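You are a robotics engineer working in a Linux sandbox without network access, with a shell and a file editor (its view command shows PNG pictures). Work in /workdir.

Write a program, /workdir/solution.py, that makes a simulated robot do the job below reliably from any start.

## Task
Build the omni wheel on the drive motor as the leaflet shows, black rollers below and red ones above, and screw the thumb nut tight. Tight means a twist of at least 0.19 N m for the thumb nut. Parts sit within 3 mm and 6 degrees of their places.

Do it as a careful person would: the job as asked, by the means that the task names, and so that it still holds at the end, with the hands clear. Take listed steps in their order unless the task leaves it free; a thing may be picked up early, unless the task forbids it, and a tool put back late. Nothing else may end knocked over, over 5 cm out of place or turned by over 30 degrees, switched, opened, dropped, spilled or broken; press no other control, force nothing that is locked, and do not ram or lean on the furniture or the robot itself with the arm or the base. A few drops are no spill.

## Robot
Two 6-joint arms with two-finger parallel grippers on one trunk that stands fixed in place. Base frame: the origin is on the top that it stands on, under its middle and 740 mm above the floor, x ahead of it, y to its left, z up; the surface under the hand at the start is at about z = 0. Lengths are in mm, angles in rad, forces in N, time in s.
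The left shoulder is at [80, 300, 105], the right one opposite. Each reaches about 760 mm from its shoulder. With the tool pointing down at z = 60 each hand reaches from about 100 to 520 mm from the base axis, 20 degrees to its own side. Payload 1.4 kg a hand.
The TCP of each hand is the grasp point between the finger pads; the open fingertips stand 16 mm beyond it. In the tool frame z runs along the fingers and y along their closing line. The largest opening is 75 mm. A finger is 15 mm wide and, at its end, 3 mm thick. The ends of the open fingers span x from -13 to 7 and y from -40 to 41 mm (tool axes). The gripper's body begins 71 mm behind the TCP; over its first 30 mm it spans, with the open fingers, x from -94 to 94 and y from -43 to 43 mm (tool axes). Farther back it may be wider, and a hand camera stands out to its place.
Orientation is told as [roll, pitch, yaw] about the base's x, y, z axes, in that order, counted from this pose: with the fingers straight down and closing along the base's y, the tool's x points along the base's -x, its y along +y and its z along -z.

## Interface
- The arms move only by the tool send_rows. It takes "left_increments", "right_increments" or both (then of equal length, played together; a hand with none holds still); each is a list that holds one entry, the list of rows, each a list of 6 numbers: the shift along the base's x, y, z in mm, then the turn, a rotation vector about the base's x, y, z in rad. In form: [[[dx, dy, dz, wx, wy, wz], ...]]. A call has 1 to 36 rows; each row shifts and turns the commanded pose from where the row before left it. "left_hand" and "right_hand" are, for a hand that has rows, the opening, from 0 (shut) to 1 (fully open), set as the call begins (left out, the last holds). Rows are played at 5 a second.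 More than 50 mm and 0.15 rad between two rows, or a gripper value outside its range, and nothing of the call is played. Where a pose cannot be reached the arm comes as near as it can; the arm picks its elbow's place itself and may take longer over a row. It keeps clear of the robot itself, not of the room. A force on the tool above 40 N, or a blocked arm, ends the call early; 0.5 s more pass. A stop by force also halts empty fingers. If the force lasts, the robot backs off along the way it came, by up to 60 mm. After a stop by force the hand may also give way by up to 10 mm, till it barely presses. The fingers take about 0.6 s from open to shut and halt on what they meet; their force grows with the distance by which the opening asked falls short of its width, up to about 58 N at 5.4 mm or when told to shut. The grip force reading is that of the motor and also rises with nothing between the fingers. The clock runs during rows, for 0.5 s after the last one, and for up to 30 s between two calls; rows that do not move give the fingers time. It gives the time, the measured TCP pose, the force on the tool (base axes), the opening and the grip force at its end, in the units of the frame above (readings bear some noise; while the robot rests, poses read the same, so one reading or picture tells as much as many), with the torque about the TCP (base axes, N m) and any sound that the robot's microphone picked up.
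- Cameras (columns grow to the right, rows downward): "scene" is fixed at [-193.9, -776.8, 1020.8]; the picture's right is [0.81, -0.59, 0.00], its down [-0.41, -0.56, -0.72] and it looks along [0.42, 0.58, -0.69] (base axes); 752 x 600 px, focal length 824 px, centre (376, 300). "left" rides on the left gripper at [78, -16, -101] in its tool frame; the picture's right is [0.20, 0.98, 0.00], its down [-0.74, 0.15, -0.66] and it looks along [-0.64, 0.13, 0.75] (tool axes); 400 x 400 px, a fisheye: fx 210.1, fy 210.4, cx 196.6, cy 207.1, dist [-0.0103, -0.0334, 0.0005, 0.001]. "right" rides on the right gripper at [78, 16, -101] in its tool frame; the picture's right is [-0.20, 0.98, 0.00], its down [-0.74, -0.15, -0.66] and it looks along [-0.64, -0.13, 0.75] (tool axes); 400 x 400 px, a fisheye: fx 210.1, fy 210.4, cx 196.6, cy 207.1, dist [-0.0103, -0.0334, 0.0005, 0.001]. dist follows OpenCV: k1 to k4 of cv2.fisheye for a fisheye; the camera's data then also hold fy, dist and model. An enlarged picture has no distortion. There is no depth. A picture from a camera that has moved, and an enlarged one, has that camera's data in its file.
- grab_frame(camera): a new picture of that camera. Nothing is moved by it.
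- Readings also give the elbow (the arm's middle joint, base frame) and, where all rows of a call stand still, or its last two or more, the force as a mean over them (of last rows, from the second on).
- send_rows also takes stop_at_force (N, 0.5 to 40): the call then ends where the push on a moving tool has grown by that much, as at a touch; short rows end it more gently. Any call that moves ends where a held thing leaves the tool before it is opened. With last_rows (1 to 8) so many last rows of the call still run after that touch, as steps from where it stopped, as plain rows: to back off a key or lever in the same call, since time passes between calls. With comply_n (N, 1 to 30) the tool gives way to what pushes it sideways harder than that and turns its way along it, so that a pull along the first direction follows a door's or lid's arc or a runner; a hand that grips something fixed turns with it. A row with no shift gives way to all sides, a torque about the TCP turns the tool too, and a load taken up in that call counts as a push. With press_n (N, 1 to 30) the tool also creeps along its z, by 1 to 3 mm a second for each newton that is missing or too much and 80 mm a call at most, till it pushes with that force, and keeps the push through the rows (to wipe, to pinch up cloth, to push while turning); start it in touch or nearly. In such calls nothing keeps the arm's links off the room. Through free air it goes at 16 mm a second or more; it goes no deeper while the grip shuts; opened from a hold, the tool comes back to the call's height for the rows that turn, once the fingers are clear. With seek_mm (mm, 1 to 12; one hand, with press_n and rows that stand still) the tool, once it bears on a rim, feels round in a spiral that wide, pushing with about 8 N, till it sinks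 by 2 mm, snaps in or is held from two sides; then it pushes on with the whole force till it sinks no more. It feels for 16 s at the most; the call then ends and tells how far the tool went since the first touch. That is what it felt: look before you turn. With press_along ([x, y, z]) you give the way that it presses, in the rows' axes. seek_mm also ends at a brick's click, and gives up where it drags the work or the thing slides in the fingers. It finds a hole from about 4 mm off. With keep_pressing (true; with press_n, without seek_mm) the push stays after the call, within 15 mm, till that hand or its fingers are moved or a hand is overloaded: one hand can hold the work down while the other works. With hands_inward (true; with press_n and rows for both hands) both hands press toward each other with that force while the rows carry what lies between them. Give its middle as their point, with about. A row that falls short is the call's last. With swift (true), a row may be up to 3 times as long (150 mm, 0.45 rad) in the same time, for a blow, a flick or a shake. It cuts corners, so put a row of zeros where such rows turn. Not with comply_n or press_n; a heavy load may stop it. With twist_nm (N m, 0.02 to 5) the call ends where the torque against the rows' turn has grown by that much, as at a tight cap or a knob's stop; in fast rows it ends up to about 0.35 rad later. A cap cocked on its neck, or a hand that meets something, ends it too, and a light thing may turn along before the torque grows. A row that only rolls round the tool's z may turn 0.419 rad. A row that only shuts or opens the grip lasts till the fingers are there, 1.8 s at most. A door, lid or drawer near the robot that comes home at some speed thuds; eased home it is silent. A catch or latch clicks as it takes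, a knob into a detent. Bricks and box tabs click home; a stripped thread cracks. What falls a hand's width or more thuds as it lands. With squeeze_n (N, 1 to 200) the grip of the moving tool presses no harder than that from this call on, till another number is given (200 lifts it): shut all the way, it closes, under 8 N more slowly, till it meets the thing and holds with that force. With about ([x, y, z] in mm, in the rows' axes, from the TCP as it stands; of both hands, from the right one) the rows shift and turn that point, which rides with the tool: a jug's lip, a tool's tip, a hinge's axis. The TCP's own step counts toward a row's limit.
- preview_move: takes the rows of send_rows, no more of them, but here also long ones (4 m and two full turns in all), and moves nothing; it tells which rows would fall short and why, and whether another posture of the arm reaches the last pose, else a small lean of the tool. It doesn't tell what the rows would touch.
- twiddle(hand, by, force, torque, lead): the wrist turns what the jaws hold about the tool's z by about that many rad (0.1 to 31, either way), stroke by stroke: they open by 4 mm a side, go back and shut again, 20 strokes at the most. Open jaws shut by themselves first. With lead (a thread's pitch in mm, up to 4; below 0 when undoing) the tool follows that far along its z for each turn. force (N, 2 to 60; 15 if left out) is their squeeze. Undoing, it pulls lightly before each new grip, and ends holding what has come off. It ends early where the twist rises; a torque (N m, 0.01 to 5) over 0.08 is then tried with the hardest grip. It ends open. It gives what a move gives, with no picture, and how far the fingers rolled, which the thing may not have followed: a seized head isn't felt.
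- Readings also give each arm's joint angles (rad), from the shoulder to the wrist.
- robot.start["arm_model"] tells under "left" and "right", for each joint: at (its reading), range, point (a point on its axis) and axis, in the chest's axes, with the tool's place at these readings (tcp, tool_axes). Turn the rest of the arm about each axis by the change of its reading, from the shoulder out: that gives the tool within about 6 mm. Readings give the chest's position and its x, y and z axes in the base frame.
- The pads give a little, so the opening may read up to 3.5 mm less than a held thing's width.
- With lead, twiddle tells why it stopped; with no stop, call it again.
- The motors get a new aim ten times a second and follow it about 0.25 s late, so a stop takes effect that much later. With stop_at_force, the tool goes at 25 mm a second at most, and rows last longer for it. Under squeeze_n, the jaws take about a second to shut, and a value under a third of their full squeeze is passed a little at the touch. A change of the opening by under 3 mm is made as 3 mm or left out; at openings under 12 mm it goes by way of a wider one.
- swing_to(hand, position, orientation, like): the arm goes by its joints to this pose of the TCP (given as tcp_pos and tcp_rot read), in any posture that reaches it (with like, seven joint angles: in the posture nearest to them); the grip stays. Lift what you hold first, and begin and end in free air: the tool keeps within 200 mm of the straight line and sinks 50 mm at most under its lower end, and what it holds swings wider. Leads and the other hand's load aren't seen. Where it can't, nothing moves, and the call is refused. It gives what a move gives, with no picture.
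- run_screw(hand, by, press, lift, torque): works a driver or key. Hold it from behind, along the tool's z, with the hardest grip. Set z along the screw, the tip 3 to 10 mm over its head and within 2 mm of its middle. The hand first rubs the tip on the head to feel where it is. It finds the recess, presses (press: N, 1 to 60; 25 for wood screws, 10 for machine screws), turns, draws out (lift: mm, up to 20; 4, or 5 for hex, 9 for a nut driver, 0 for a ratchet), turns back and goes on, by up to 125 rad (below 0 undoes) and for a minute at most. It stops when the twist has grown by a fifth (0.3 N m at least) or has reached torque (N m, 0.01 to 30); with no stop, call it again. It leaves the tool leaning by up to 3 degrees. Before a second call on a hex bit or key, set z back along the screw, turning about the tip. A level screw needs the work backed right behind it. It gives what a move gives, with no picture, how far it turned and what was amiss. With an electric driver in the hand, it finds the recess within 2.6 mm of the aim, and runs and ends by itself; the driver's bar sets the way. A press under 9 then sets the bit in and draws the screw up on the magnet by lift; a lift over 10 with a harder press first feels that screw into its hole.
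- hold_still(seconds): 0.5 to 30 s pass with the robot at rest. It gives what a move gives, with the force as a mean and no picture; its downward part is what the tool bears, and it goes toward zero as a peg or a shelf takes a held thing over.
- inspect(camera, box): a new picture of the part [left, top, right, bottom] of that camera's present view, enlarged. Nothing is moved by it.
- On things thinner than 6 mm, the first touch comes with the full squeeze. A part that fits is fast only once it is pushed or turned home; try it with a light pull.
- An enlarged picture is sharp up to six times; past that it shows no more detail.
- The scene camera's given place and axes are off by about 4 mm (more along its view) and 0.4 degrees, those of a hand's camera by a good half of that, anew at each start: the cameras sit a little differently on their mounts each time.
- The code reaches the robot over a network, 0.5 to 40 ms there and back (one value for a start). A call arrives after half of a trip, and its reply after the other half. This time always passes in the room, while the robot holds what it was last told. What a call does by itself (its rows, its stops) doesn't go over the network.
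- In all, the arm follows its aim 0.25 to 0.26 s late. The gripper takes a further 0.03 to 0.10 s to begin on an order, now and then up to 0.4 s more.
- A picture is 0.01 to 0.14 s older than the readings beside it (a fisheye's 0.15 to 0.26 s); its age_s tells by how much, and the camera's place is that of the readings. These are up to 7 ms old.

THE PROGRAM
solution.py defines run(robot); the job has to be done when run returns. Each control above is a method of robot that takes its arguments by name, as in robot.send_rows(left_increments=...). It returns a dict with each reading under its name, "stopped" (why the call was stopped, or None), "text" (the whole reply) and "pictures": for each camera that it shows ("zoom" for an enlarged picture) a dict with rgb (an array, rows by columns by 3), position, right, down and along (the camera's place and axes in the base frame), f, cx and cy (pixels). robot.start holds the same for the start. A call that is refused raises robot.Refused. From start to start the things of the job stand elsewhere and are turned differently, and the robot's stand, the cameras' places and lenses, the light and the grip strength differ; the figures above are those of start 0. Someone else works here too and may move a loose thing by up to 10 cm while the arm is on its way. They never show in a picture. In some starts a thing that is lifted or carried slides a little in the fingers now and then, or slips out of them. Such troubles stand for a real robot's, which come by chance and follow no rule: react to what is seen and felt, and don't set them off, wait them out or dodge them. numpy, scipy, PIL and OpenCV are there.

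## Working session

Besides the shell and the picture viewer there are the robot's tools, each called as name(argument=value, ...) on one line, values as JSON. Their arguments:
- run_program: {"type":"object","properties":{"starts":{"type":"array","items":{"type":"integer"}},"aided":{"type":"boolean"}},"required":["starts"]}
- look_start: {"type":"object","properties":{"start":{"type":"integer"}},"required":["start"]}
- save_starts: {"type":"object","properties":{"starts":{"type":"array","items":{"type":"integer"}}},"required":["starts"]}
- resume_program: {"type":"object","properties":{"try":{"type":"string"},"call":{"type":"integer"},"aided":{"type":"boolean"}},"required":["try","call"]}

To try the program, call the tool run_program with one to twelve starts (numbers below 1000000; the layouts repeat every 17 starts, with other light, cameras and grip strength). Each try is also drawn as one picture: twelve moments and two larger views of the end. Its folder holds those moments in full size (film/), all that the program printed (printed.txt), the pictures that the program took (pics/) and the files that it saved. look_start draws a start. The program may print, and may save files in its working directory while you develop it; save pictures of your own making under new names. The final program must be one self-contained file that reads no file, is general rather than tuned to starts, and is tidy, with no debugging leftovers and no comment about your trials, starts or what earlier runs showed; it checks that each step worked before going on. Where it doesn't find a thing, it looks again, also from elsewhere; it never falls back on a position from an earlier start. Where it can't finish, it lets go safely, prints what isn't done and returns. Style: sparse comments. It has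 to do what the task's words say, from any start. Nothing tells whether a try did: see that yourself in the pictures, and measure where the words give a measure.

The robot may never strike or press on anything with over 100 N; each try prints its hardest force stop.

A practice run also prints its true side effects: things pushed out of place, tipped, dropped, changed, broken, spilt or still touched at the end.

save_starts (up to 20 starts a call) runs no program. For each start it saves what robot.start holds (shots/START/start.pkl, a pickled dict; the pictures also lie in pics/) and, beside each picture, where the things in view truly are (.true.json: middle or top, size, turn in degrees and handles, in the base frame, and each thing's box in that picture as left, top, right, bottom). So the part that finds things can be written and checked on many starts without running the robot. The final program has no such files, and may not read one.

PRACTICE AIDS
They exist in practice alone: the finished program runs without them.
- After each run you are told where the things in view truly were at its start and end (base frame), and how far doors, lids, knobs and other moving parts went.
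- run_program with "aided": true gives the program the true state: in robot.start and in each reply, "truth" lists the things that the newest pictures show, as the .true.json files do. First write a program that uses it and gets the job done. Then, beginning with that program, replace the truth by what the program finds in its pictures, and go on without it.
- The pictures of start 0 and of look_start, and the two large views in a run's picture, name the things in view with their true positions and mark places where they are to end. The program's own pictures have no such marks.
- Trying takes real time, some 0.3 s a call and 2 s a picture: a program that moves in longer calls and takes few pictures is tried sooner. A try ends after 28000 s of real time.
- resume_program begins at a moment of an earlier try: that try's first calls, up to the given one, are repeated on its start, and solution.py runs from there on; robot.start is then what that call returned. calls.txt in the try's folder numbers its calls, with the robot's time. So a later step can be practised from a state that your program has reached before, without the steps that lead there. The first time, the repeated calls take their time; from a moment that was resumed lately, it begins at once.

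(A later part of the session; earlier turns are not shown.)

```bash
cd /workdir/dev; cat src/a_base.py src/e_robot.py src/f_plan.py src/z_main.py
```

```text
"""Builds the omni wheel on the drive motor: white plate, black rollers, blue plate, red rollers, yellow plate, nut."""
import collections
import contextlib
import functools
import itertools

import cv2
import numpy as np
from scipy import ndimage
from scipy.spatial import ConvexHull, cKDTree
from scipy.spatial.transform import Rotation

DEG = np.pi / 180
UP = np.array([0.0, 0.0, 1.0])
DOWN = np.diag([-1.0, 1.0, -1.0])


# ---------------------------------------------------------------- poses

def unit(v):
    v = np.asarray(v, float)
    return v / np.maximum(np.linalg.norm(v, axis=-1, keepdims=True), 1e-12)


def rot(v):
    return cv2.Rodrigues(np.array(v, float))[0]


def rotvec(R):
    return Rotation.from_matrix(R).as_rotvec()


def pose(p=(0, 0, 0), R=None):
    T = np.eye(4)
    T[:3, 3] = p
    if R is not None:
        T[:3, :3] = R
    return T


def upright(p, yaw=0.0):
    return pose(p, rot([0, 0, yaw]))


def inv(T):
    return pose(-T[:3, :3].T @ T[:3, 3], T[:3, :3].T)


def apply(T, P):
    return np.asarray(P, float) @ T[:3, :3].T + T[:3, 3]


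def shifted(T, d):
    return pose(T[:3, 3] + d, T[:3, :3])


def nudged(T, x):
    return pose(T[:3, 3] + x[:3], rot(x[3:]) @ T[:3, :3])


def offset(A, B):
    """The shift and the turn that lead from pose B to pose A."""
    return np.r_[A[:3, 3] - B[:3, 3], rotvec(A[:3, :3] @ B[:3, :3].T)]


def yaw_of(T):
    return np.arctan2(T[1, 0] - T[0, 1], T[0, 0] + T[1, 1])


def tilt_of(T):
    return np.arccos(np.clip(T[2, 2], -1, 1))


def wrap(a, period=2 * np.pi):
    return (a + period / 2) % period - period / 2


def turn_between(a, b):
    axis = np.cross(a, b)
    return rot(unit(axis) * np.arctan2(np.linalg.norm(axis), np.dot(a, b)))


def norm(v):
    return np.linalg.norm(v, axis=-1)



# ---------------------------------------------------------------- the robot

class Setback(Exception):
    """A step did not go as meant; the work is looked over and the step begun anew."""


class Moved(Setback):
    """A thing was found in a new place, which has been noted."""


class Camera:
    def __init__(self, robot, name):
        self.robot, self.name = robot, name
        self.lens = View(robot.start["pictures"][name])
        self.fix = np.eye(4)

    def view(self, data):
        view = View(data, self.lens.tint, self.name == "scene")
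        view.T = view.T @ self.fix
        return view

    def whole(self):
        return self.view(self.robot.grab_frame(camera=self.name)["pictures"][self.name])

    def zoom(self, P, margin=6.0):
        """An enlarged picture that holds the points, with a margin in mm."""
        lens = self.lens
        d = apply(inv(lens.T), P)
        flat = np.clip(d[:, :2] / np.maximum(d[:, 2:], 1), -1.1, 1.1)
        middle = (flat.min(0) + flat.max(0)) / 2
        half = max(np.ptp(flat, axis=0).max() / 2 + margin / max(d[:, 2].mean(), 60), 0.08 * lens.size[1] / lens.f[0])
        (u0, v0), (u1, v1) = lens.project(apply(lens.T, [[*middle - [half, 0], 1], [*middle + [half, 0], 1]]))
        tall = 8 if lens.k is not None else half * lens.f[0]
        corners = np.clip([u0, (v0 + v1) / 2 - tall, u1, (v0 + v1) / 2 + tall], 0, np.tile(lens.size, 2))
        if (corners[2:] - corners[:2]).min() < 12:
            return self.whole()
        return self.view(self.robot.inspect(camera=self.name, box=[int(c) for c in corners.round()])["pictures"]["zoom"])


LAG = np.array([7, 19, 18, 18, 15, 18]) * 1e-3
SAG = np.array([0, 1, 4, 1, 0, 0]) * 1e-3
LAG_GAIN = np.array([0.3, 0.2, 0.2, 0.2, 0.25, 0.3])
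SAG_GAIN = np.array([0.0, 0.4, 0.4, 0.4, 0.25, 0.15])
MIRROR = np.diag([1.0, -1.0, 1.0, 1.0])
BULK = np.r_[FITTINGS.skin(35), PALM.points]
FLANK = np.r_[box(-6, 6, 3, 3, 16, 16)[::4], np.linspace([-88, 21, -48], [11, 21, -48], 5),
              np.linspace([-94, 22, -58], [12, 22, -58], 5)]


def hand_parts(T, gap):
    side = pose([0, gap / 2, 0])
    return [(FINGER, T @ side), (FINGER, T @ MIRROR @ side), (PALM, T)]


@functools.lru_cache(None)
def hand_points(gap, fine=True):
    P = FINGER.skin(8)
    if fine:
        P = np.r_[P, FINGER.skin(2)[FINGER.skin(2)[:, 2] > -5], FINGER.skin(3)[FINGER.skin(3)[:, 0] > -40]]
    P = P + [0, gap / 2, 0]
    return np.r_[P, P * [1, -1, 1], PALM.skin(10 if fine else 20), FITTINGS.skin(15)]


class Arm:
    """Drives one arm by its joints, allowing for each one's sag under gravity and lag from friction."""

    def __init__(self, robot, side):
        self.robot, self.side, self.camera = robot, side, Camera(robot, side)
        chest = pose(robot.start["chest position"], np.array(robot.start["chest axes"], float).T)
        self.chain = Chain(robot.start["arm_model"][side], chest)
        self.aim = self.reading(robot.start)
        self.mount = inv(self.aim) @ self.camera.lens.T
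        self.load, self.lag, self.sag = None, LAG, SAG
        self.failed_at, self.leeway = [], 0
        self.read(robot.start)

    def reading(self, reply):
        R = Rotation.from_euler("xyz", reply[self.side + "_tcp_rot"]).as_matrix() @ DOWN
        return pose(reply[self.side + "_tcp_pos"], R)

    def read(self, reply):
        self.T = self.reading(reply)
        self.q = self.chain.solve(self.T)
        self.gap, self.twist = reply[self.side + "_finger_gap"], reply[self.side + "_ft_torque"][2]
        self.reply = reply
        self.camera.lens.T = self.T @ self.mount

    def held(self):
        return self.T @ self.load.T

    def parts(self):
        return hand_parts(self.T, self.gap)

    def with_load(self):
        return self.parts() + ([(self.load.shape, self.held())] if self.load else [])

    def column(self):
        return LINK, pose(self.chain.foot - 110 * UP)

    def body(self):
        joints = self.chain.frames(self.q)[1]
        links = [(LINK, pose(a, turn_between(UP, b - a))) for a, b in zip(joints[:2], joints[1:3])]
        return [self.column(), *links, (FITTINGS, self.T), *self.with_load()]

    def own_room(self, q, gap):
        """Room to spare from the hand to both columns and the upper arm, and from the arm to the mast."""
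        T, joints = self.chain.frames(q)
        flank = FLANK + [0, gap / 2, 0]
        hand = np.einsum("nij,pj->npi", T[:, :3, :3], np.r_[BULK, flank, flank * [1, -1, 1]]) + T[:, None, :3, 3]
        links = np.concatenate([np.linspace(joints[:, k], joints[:, k + 1], 8, axis=1) for k in range(3)], 1)
        own, other, room = self.chain.foot[None], self.chain.foot[None] * [1, -1, 1], []
        for P, a, b, least in ((hand, own, own + 105 * UP, 76), (hand, other, other + 105 * UP, 76),
                               (hand, joints[:, 0], joints[:, 1], 58), (links, MAST[:1], MAST[1:], 85)):
            d, axis = P - a[:, None], (b - a)[:, None]
            along = np.clip((d * axis).sum(2) / (axis * axis).sum(2), 0, 1)
            room.append(norm(d - along[..., None] * axis).min(1) - least)
        return np.min(room, 0) + self.leeway

    def slack(self, poses, gap):
        """How freely the arm takes these poses; under 0.03 it does not."""
        q = self.chain.solve(poses)
        return np.minimum(self.chain.slack(q), 0.03 + self.own_room(q, gap) / 160)

    def calibrate(self):
        """Finds where the camera truly sits, from where it sees the open fingertips."""
        fingers = hand_parts(np.eye(4), self.gap)[:2]
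        tips = np.concatenate([apply(self.T @ L, FINGER.points[FINGER.points[:, 2] > -10]) for _, L in fingers])
        found = fit([self.camera.zoom(tips, 9)], fingers, self.T, (self.T, spread(4, 0.1)), (), (24, 12, 6, 4))
        if found.score > 0.5:
            mount = inv(found.T) @ self.T @ self.mount
            self.camera.fix = self.camera.fix @ inv(self.mount) @ mount
            self.mount = mount
            self.read(self.reply)
        return found.score > 0.5

    def play(self, postures, gap=None, **options):
        """Sends one row for each posture, keeping count of the robot's aim; tells whether all were in reach."""
        chain, reached = self.chain, True
        poses = list(chain.forward(np.clip(np.array(postures) - self.sag, chain.low + 0.004, chain.high - 0.004)))
        if gap is not None:
            options[self.side + "_hand"] = float(np.clip(gap / 75, 0, 1))
        while poses:
            rows = []
            while poses and len(rows) < 36:
                d = offset(poses[0], self.aim)
                n = int(max(norm(d[:3]) / 48, norm(d[3:]) / 0.145)) + 1
                rows.append([*(d[:3] / n).round(1).tolist(), *(d[3:] / n).round(4).tolist()])
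                self.aim = nudged(self.aim, np.array(rows[-1]))
                poses = poses[n == 1:]
            self.read(self.robot.send_rows(**{self.side + "_increments": [rows]}, **options))
            if self.reply["stopped"]:
                self.aim = self.T
                raise Setback(self.reply["stopped"])
            if "short by" in self.reply["text"]:
                log('SHORT', [l for l in self.reply["text"].splitlines() if "short by" in l])
                reached = False
                self.reset_aim()
        return reached

    def reset_aim(self):
        """Makes the present pose the robot's aim, which shifts unseen when a row falls short."""
        here, now = self.T, {key: list(self.reply[f"{self.side}_{key}"]) for key in ("tcp_pos", "tcp_rot", "joint angles")}
        with contextlib.suppress(self.robot.Refused):
            self.read(self.robot.swing_to(hand=self.side, position=now["tcp_pos"], orientation=now["tcp_rot"],
                                          like=now["joint angles"]))
            self.aim = self.T if self.reply["stopped"] else here

    def follow(self, path, step=30.0, gap=None, extra=0.0, wait=0, **options):
        """Goes through the postures, then takes the push off the joints so that they stay where they are."""
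        postures = [self.q] * wait
        for a, b in zip([self.q, *path], path):
            d = offset(*self.chain.forward(np.array([b, a])))
            n = int(max(norm(d[:3]), 250 * norm(d[3:]), 250 * np.abs(b - a).max()) / step) + 1
            way = np.clip((b - a) / 0.002, -1, 1)
            postures += list(np.linspace(a, b, n + 1)[1:] + (self.lag + extra) * way)
        reached = self.play(postures + [postures[-1]] * 2 + [b] * 2, gap, **options)
        log('  mv', self.side, step, extra, gap, *[np.round(1e3 * x, 1).tolist() for x in (b, b - a, self.q - b, self.sag, self.lag)])
        if reached and not extra and gap != 0 and np.abs(self.q - b).max() < 0.035:
            miss = np.clip(self.q - b, -0.02, 0.02) * np.abs(way)
            self.sag = np.clip(self.sag + SAG_GAIN * miss, -0.03, 0.03)
            self.lag = np.clip(self.lag - LAG_GAIN * miss * way, 0.4 * LAG, 2 * LAG)

    def eased(self, T):
        """The posture for a pose, with the tool leaning outward as far as the wrist needs it."""
        side = np.cross(unit((T[:3, 3] - self.chain.foot) * [1, 1, 0]), UP)
        q = self.chain.solve(np.array([nudged(T, np.r_[0, 0, 0, side * a]) for a in np.arange(0, 1.2, 0.02)]))
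        return q[np.argmax(np.minimum(self.chain.slack(q), 0.04))]

    def aloft(self, heading, height):
        """The drawn-in posture at a heading, which counts toward the middle of the table."""
        turn = -np.sign(self.chain.foot[1]) * heading * DEG
        return self.eased(upright(self.chain.foot, turn) @ pose([190, 0, height], DOWN))

    def line(self, T):
        """Postures along the straight way to a pose."""
        d = offset(T, self.T)
        n = int(max(norm(d[:3]), 100 * norm(d[3:])) / 25) + 1
        return [self.eased(nudged(self.T, d * (k + 1) / n)) for k in range(n)]

    def glide(self, T, step=15.0, gap=None):
        self.follow(self.line(T), step, gap)

    def grip(self, gap, rows=5, **options):
        self.play([self.q] * rows, gap, **options)

    def raised(self, q, dz):
        """The posture with the TCP so much higher, by the shoulder alone."""
        shoulder, *_, tcp = self.chain.frames(q)[1]
        d = tcp - shoulder
        return q - np.eye(6)[1] * (np.arcsin(np.clip((d[2] + dz) / norm(d), -1, 1)) - np.arcsin(d[2] / norm(d)))

    def wrist_steps(self, point, moves):
        """Turns of the three wrist joints that shift a point of the tool along x and y and turn it about z."""
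        local = pose(apply(inv(self.T), point))
        here, *moved = self.chain.forward(self.q + 1e-3 * np.eye(7, 6, -1)[[0, 4, 5, 6]]) @ local
        J = np.array([offset(T, here)[[0, 1, 5]] for T in moved]) / 1e-3
        return np.asarray(moves) @ np.linalg.inv(J) @ np.eye(6)[3:]

    def trim(self, point, shift, turn=0.0):
        """A fine move of a point of the tool: sideways by the wrist, up or down by the shoulder."""
        q = self.q + self.wrist_steps(point, [shift[0], shift[1], turn])
        rise = shift[2] + point[2] - apply(self.chain.forward(q) @ inv(self.T), point)[2]
        self.follow([self.raised(q, rise) if abs(rise) > 1.2 else q])

    def sink(self, depth, push=0.0):
        self.follow([self.raised(self.q, -depth)], 7, extra=push)

    def rock(self, depth, twist, aside):
        """Bears down lightly while the wrist sways, twists and moves aside, so that the held part feels its way in."""
        t = np.arange(31) * np.pi / 5
        rise = np.minimum(t / np.pi, 1)[:, None]
        sway = np.c_[1.5 * np.cos(t), 1.5 * np.sin(t), twist * np.sin(0.7 * t)]
        steps = self.wrist_steps(self.held()[:3, 3], rise * (aside + sway * rise[::-1]))
        path = self.raised(self.q, -depth) + np.eye(6)[1] * (self.lag[1] + 0.015) + steps
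        self.play([*(path + self.lag * np.clip(np.gradient(steps, axis=0) / 0.001, -1, 1)), path[-1], path[-1]])


# ---------------------------------------------------------------- planning

PLATES = {"white": (80.0, 12.0, 0.0), "blue": (92.0, 28.0, np.pi / 4), "yellow": (120.0, 7.0, np.pi / 4)}
ROLLERS = {"black": "white", "red": "blue"}
PIN_DEPTH, THREAD_TOP, NUT_SEAT, PITCH = 3.5, 136.0, 127.0, 1.5


def seats(plate):
    """The rollers' places in a plate, in its own frame."""
    _, thick, gaps = PLATES[plate]
    return [upright([0, 0, 0], gaps + q) @ upright([SEAT_RADIUS, 0, thick - PIN_DEPTH], np.pi / 2) for q in QUARTERS]


def turned(axis, angle):
    return pose(R=rot(np.eye(3)[axis] * angle))


def alike(name, T, like):
    """The pose that looks the same as T and lies nearest to another."""
    if name in ROLLERS or name == "nut":
        k = 0 if name in ROLLERS else 2
        axis = T[:3, k] * np.sign(T[:3, k] @ like[:3, k])
        return pose(T[:3, 3], turn_between(like[:3, k], axis) @ like[:3, :3])
    period = np.pi if name == "rack" else np.pi / 2
    return T @ turned(2, np.round(yaw_of(inv(T) @ like) / period) * period)


def pinch(pitch, depth):
    """The pitched tool with its lowest corner so deep under the origin, and the fingers centred at that level."""
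    R = rot([0, -pitch, 0]) @ DOWN
    P = FINGER.skin(1)[FINGER.skin(1)[:, 2] > -8] @ R.T
    level = P[:, 2].min() + depth
    x = P[P[:, 2] < level, 0]
    return pose([-(x.min() + x.max()) / 2, 0, -level], R)


@functools.lru_cache(None)
def grips(name):
    """The ways to hold a part, as (cost, tool in the part's frame), and the turns that leave the part the same.

    "ends" stands for a roller taken by its end faces, above the pins, where there is no room at its sides.
    """
    if name in PLATES:
        _, thick, gaps = PLATES[name]
        ways = [(((a - 17) / 14) ** 2, upright([0, 0, thick], gaps) @ pinch(a * DEG, 6 if 5 < a < 30 else 4.8))
                for a in range(-15, 56, 5)]
        return ways, [(0.0, turned(2, q)) for q in QUARTERS]
    if name == "nut":
        ways = [(((a - 10) / 20) ** 2, pose([0, 0, 16]) @ pinch(a * DEG, 9)) for a in range(-15, 56, 5)]
        return ways, [(0.0, turned(2, a * DEG)) for a in range(0, 360, 15)]
    ways = [(((a - 8) / 22) ** 2 + (x / 5) ** 2, pose([x, 0, 0], rot([0, -a * DEG, 0]) @ DOWN) @ pose([2, 0, -10]))
            for a in range(-25, 51, 5) for x in (0, -5, 5)]
    if name == "ends":
        ways = [(3.0, upright([0, 0, 10.6], np.pi / 2) @ pinch(a * DEG, 6)) for a in (10, 20)]
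    return ways, [((a / 22) ** 2, turned(2, flip) @ turned(0, a * DEG)) for a in range(-35, 36, 5) for flip in (0, np.pi)]


class Thing:
    def __init__(self, name, T, racked=False):
        self.name, self.shape, self.T, self.racked = name, SHAPES[name], T, racked

    @property
    def place(self):
        return self.T[:3, 3]

    @property
    def part(self):
        return self.shape, self.T


class Room:
    """How much room the hand has, from 0 to 4, among the parts it watches and the others, which are less sure."""

    def __init__(self, watched, others):
        near = [apply(T, s.skin(2)) for s, T in watched]
        far = [apply(T, s.skin(8)) - drop * UP for s, T in others for drop in (0, 30, 60)]
        self.near, self.far = (cKDTree(np.concatenate(P + [[[0, 0, -999]]]), balanced_tree=False) for P in (near, far))

    def around(self, T, gap):
        fine, rough = hand_points(gap), hand_points(gap, False)
        near = self.near.query(apply(T, fine), distance_upper_bound=16)[0] - 6 * (fine[:, 2] < -80)
        near = near / np.clip(0.08 * norm(fine), 4, 10)
        far = self.far.query(apply(T, rough), distance_upper_bound=40)[0] / np.minimum(12 + 0.22 * norm(rough), 40)
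        return min(4 * near.min(), 4 * far.min(), apply(T, fine)[:, 2].min() + 4, 4.0)


def best_hold(arm, X, tool, turns_, room, gap, rises=(0,), bound=np.inf):
    """The cheapest of the alike tool poses at a part's pose X: (cost, the turn chosen)."""
    poses = np.array([X @ S @ tool for _, S in turns_])
    slack = np.min([arm.slack(pose(z * UP) @ poses, gap) for z in rises], 0)
    costs = np.array([c for c, _ in turns_]) + (np.maximum(0.22 - slack, 0) / 0.11) ** 2
    for T in arm.failed_at:
        unlike = norm((poses - T)[:, :3, :3].reshape(-1, 9)) / 0.6
        costs += 3 * np.exp(-unlike ** 2) * (norm(poses[:, :3, 3] - T[:3, 3]) < 80)
    best = bound, None
    for i in np.argsort(costs):
        if costs[i] >= best[0]:
            break
        if slack[i] > 0.03:
            free = room.around(poses[i], gap)
            cost = costs[i] + ((4 - free) / 1.1) ** 2
            if free > 0.8 and cost < best[0]:
                best = cost, turns_[i][1]
    return best


def best_sweep(arm, M, tool, room, gap):
    """The longest clockwise stroke at the nut: (cost, the turn at which it begins, its angle)."""
    yaws = np.arange(0, 720, 5) * DEG
    poses = np.array([M @ upright(NUT_SEAT * UP, a) @ tool for a in yaws[:72]])
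    ok = np.min([arm.slack(pose(z * UP) @ poses, gap) for z in (0, 16)], 0) > 0.09
    ok[ok] = [room.around(T, gap) > 1.5 for T in poses[ok]]
    run = list(itertools.accumulate(np.tile(ok, 2), lambda n, good: (n + 1) * good, initial=0))[1:]
    angle = min(5 * (max(run) - 1), 130)
    if angle < 45:
        return np.inf, None, 0.0
    return 3 * (130 / angle - 1), turned(2, yaws[np.argmax(run)] - (5 * (max(run) - 1) - angle) / 2 * DEG), angle * DEG


def route(arm, goal, parts, gap):
    """Postures that lead to the goal, over or around the parts."""
    chain = arm.chain
    tree = cKDTree(np.concatenate([apply(T, s.skin(8)) + droop * UP for s, T in parts for droop in (0, 15)]))
    body = hand_points(gap, False)[::2]
    if arm.load:
        body = np.r_[body, apply(arm.load.T, arm.load.shape.skin(10))]

    def room(q):
        T, joints = chain.frames(q)
        hand = np.einsum("nij,pj->npi", T[:, :3, :3], body) + T[:, None, :3, 3]
        links = np.concatenate([np.linspace(joints[:, k], joints[:, k + 1], 7, axis=1) for k in range(3)], 1)[:, 3:]
        return np.min([tree.query(hand, distance_upper_bound=35)[0].min(1), hand[..., 2].min(1) + 10,
                       tree.query(links, distance_upper_bound=80)[0].min(1) - 45,
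                       np.minimum(arm.own_room(q, gap) + 15, 35)], 0)

    def over(q, z, radius):
        T = chain.forward(q)
        out = (T[:3, 3] - chain.foot) * [1, 1, 0]
        return arm.eased(shifted(T, max(z - T[2, 3], 0) * UP - unit(out) * max(norm(out) - radius, 0)))

    @functools.lru_cache(None)
    def leg(a, b):
        q = np.linspace(a, b, int(np.abs(np.subtract(a, b)).max() / 0.04) + 2)
        tcp, free = chain.forward(q)[:, :3, 3], room(q)
        steps = norm(np.diff(tcp, axis=0)) + 40 * norm(np.diff(q, axis=0))
        return steps @ (1 + ((35 - free[1:]) / 7) ** 2 + 500 * (free[1:] < least))

    here, there = room(np.array([arm.q, goal]))
    least = min(8, 0.8 * here, max(0.8 * there, 3))
    stops = [[tuple(over(q, z, r)) for z, r in itertools.product((0, 110, 200, 280, 360), (900, 260, 160))
              if z > 150 or r > 500] for q in (arm.q, goal)]
    ways = [(tuple(arm.q), a, b, tuple(goal)) for k, a in enumerate(stops[0]) for b in (stops[1][0], stops[1][k])]
    ways += [(tuple(arm.q), tuple(arm.q), b, tuple(goal)) for b in stops[1]]
    way = min(ways, key=lambda w: sum(leg(a, b) for a, b in zip(w, w[1:])))
    if sum(leg(a, b) for a, b in zip(way, way[1:])) > 15000:
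        raise Setback("no free way for the " + arm.side + " arm")
    return [np.array(b) for a, b in zip(way, way[1:]) if np.abs(np.subtract(a, b)).max() > 0.002] or [goal]


# ---------------------------------------------------------------- the job

def build(work, refused):
    """Does one step after another; after a setback it backs off, looks again and goes on."""
    trouble = None
    for _ in range(60):
        for arm in work.arms:
            arm.leeway = min(work.failures, 6)
            arm.failed_at = arm.failed_at if trouble else []
        try:
            if trouble:
                work.back_off()
            if not work.named("leaflet"):
                work.begin()
            if work.motor is None or trouble and not isinstance(trouble, Moved):
                work.survey([work.due()] * (work.failures % 3 == 2))
            if not work.due():
                return work.tighten()
            work.add(work.due())
            trouble, work.failures = None, 0
        except (Setback, refused) as error:
            print("Setback:", str(error)[:120])
            trouble = error
            work.failures += 1
            work.arm.failed_at += [] if isinstance(error, Moved) else [work.arm.T]
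            if work.failures > 9:
                return


def run(robot):
    work = Work(robot)
    build(work, robot.Refused)
    for work.arm in sorted(work.arms, key=lambda arm: arm is not work.arm):
        for step in ([work.set_down] if work.arm.load else []) + [work.back_off, work.park]:
            try:
                step()
            except (Setback, robot.Refused) as error:
                print("Setback:", str(error)[:120])
    missing = [f"{count - len(work.fitted(name))} {name}" for name, count in STEPS.items() if len(work.fitted(name)) < count]
    if work.tight:
        print("The wheel is built and the nut is tight.")
    else:
        print("Not done: the nut is not tight; parts not fitted:", ", ".join(missing) or "none")
```

```bash
cd /workdir; grep -nE "stroke|SWEEP|LIES nut|bend|PLAN|etback|nut left|spot|pick|gap|held|line " runs/030_start180/log.txt | awk -F: '$1>1500' | cut -c1-170 | sed -n '/PLAN nut/,$p' | head -120; cat runs/030_start180/calls.txt | tail -3
```

```text
1572 2043.2 s send_rows
1573 2044.1 s send_rows
1574 2045.1 s send_rows
```

View /workdir/runs/030_start180.png

```text
The path /workdir/runs/030_start180.png does not exist. Please provide a valid path.
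```

```bash
cd /workdir; grep -nE "PLAN|SWEEP" runs/030_start180/log.txt | cut -c1-200; ls runs/030_start180 | grep -v "^v[0-9]" | head; ls runs/030_start180/film | head -20
```

```text
77:PLAN white 3.00 left pitch 35.00 [-6.2  0.  23. ] [ 0.  0. 80.]
172:PLAN white 3.97 left pitch 35.00 [-6.2  0.  23. ] [ 0.  0. 80.]
364:PLAN black 3.63 left pitch 40.00 [-3.   0.   6.4] [ -0.9 -46.   88.5]
436:PLAN black 1.85 right pitch 25.00 [-6.   0.   8.2] [-46.    0.7  88.5]
496:PLAN black 1.15 left pitch 15.00 [-4.5  0.   9.1] [46.  -0.8 88.5]
564:PLAN black 1.32 left pitch 25.00 [-6.   0.   8.2] [ 0.3 46.  88.5]
650:PLAN black 2.83 left pitch 0.00 [-2.  0. 10.] [ 0.3 46.  88.5]
709:PLAN blue 7.96 left pitch 50.00 [-5.4 -5.4 37.3] [ 0.  0. 92.]
779:PLAN blue 16.35 left pitch 50.00 [-5.4 -5.4 37.3] [ 0.  0. 92.]
858:PLAN red 4.92 right pitch 40.00 [-3.   0.   6.4] [-32.5 -32.6 116.5]
911:PLAN red 1.69 left pitch 25.00 [-6.   0.   8.2] [ 32.5 -32.5 116.5]
964:PLAN red 0.89 left pitch 25.00 [-6.   0.   8.2] [-32.4  32.7 116.5]
1011:PLAN red 0.71 left pitch 0.00 [-2.  0. 10.] [ 32.3  32.7 116.5]
1078:PLAN red 3.97 left pitch 15.00 [-4.5  0.   9.1] [ 32.3  32.7 116.5]
1176:PLAN yellow 8.84 right pitch 50.00 [-5.4 -5.4 16.3] [  0.   0. 120.]
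1251:PLAN nut 4.94 right pitch 45.00 [-5.8  0.  21.8] [  0.   0. 127.]
1316:PLAN nut 6.84 right pitch 45.00 [-5.8  0.  21.8] [  0.   0. 127.]
1330:PLAN nut 7.31 right pitch 50.00 [-5.9  0.  21.1] [  0.   0. 127.]
1445:PLAN nut 4.45 left pitch 35.00 [-5.5  0.  22.8] [  0.   0. 127.]
1562:SWEEP left 95.00 35.00
1646:SWEEP left 90.00 35.00
2314:SWEEP left 110.00 40.00
2872:SWEEP left 95.00 35.00
calls.txt
film
film.png
fits.pkl
locks.pkl
log.txt
pics
printed.txt
solution.py
survey146.pkl
00_0s.png
01_61s.png
02_141s.png
03_241s.png
04_443s.png
05_666s.png
06_853s.png
07_1042s.png
08_1422s.png
09_1583s.png
10_1849s.png
11_2045s.png
```

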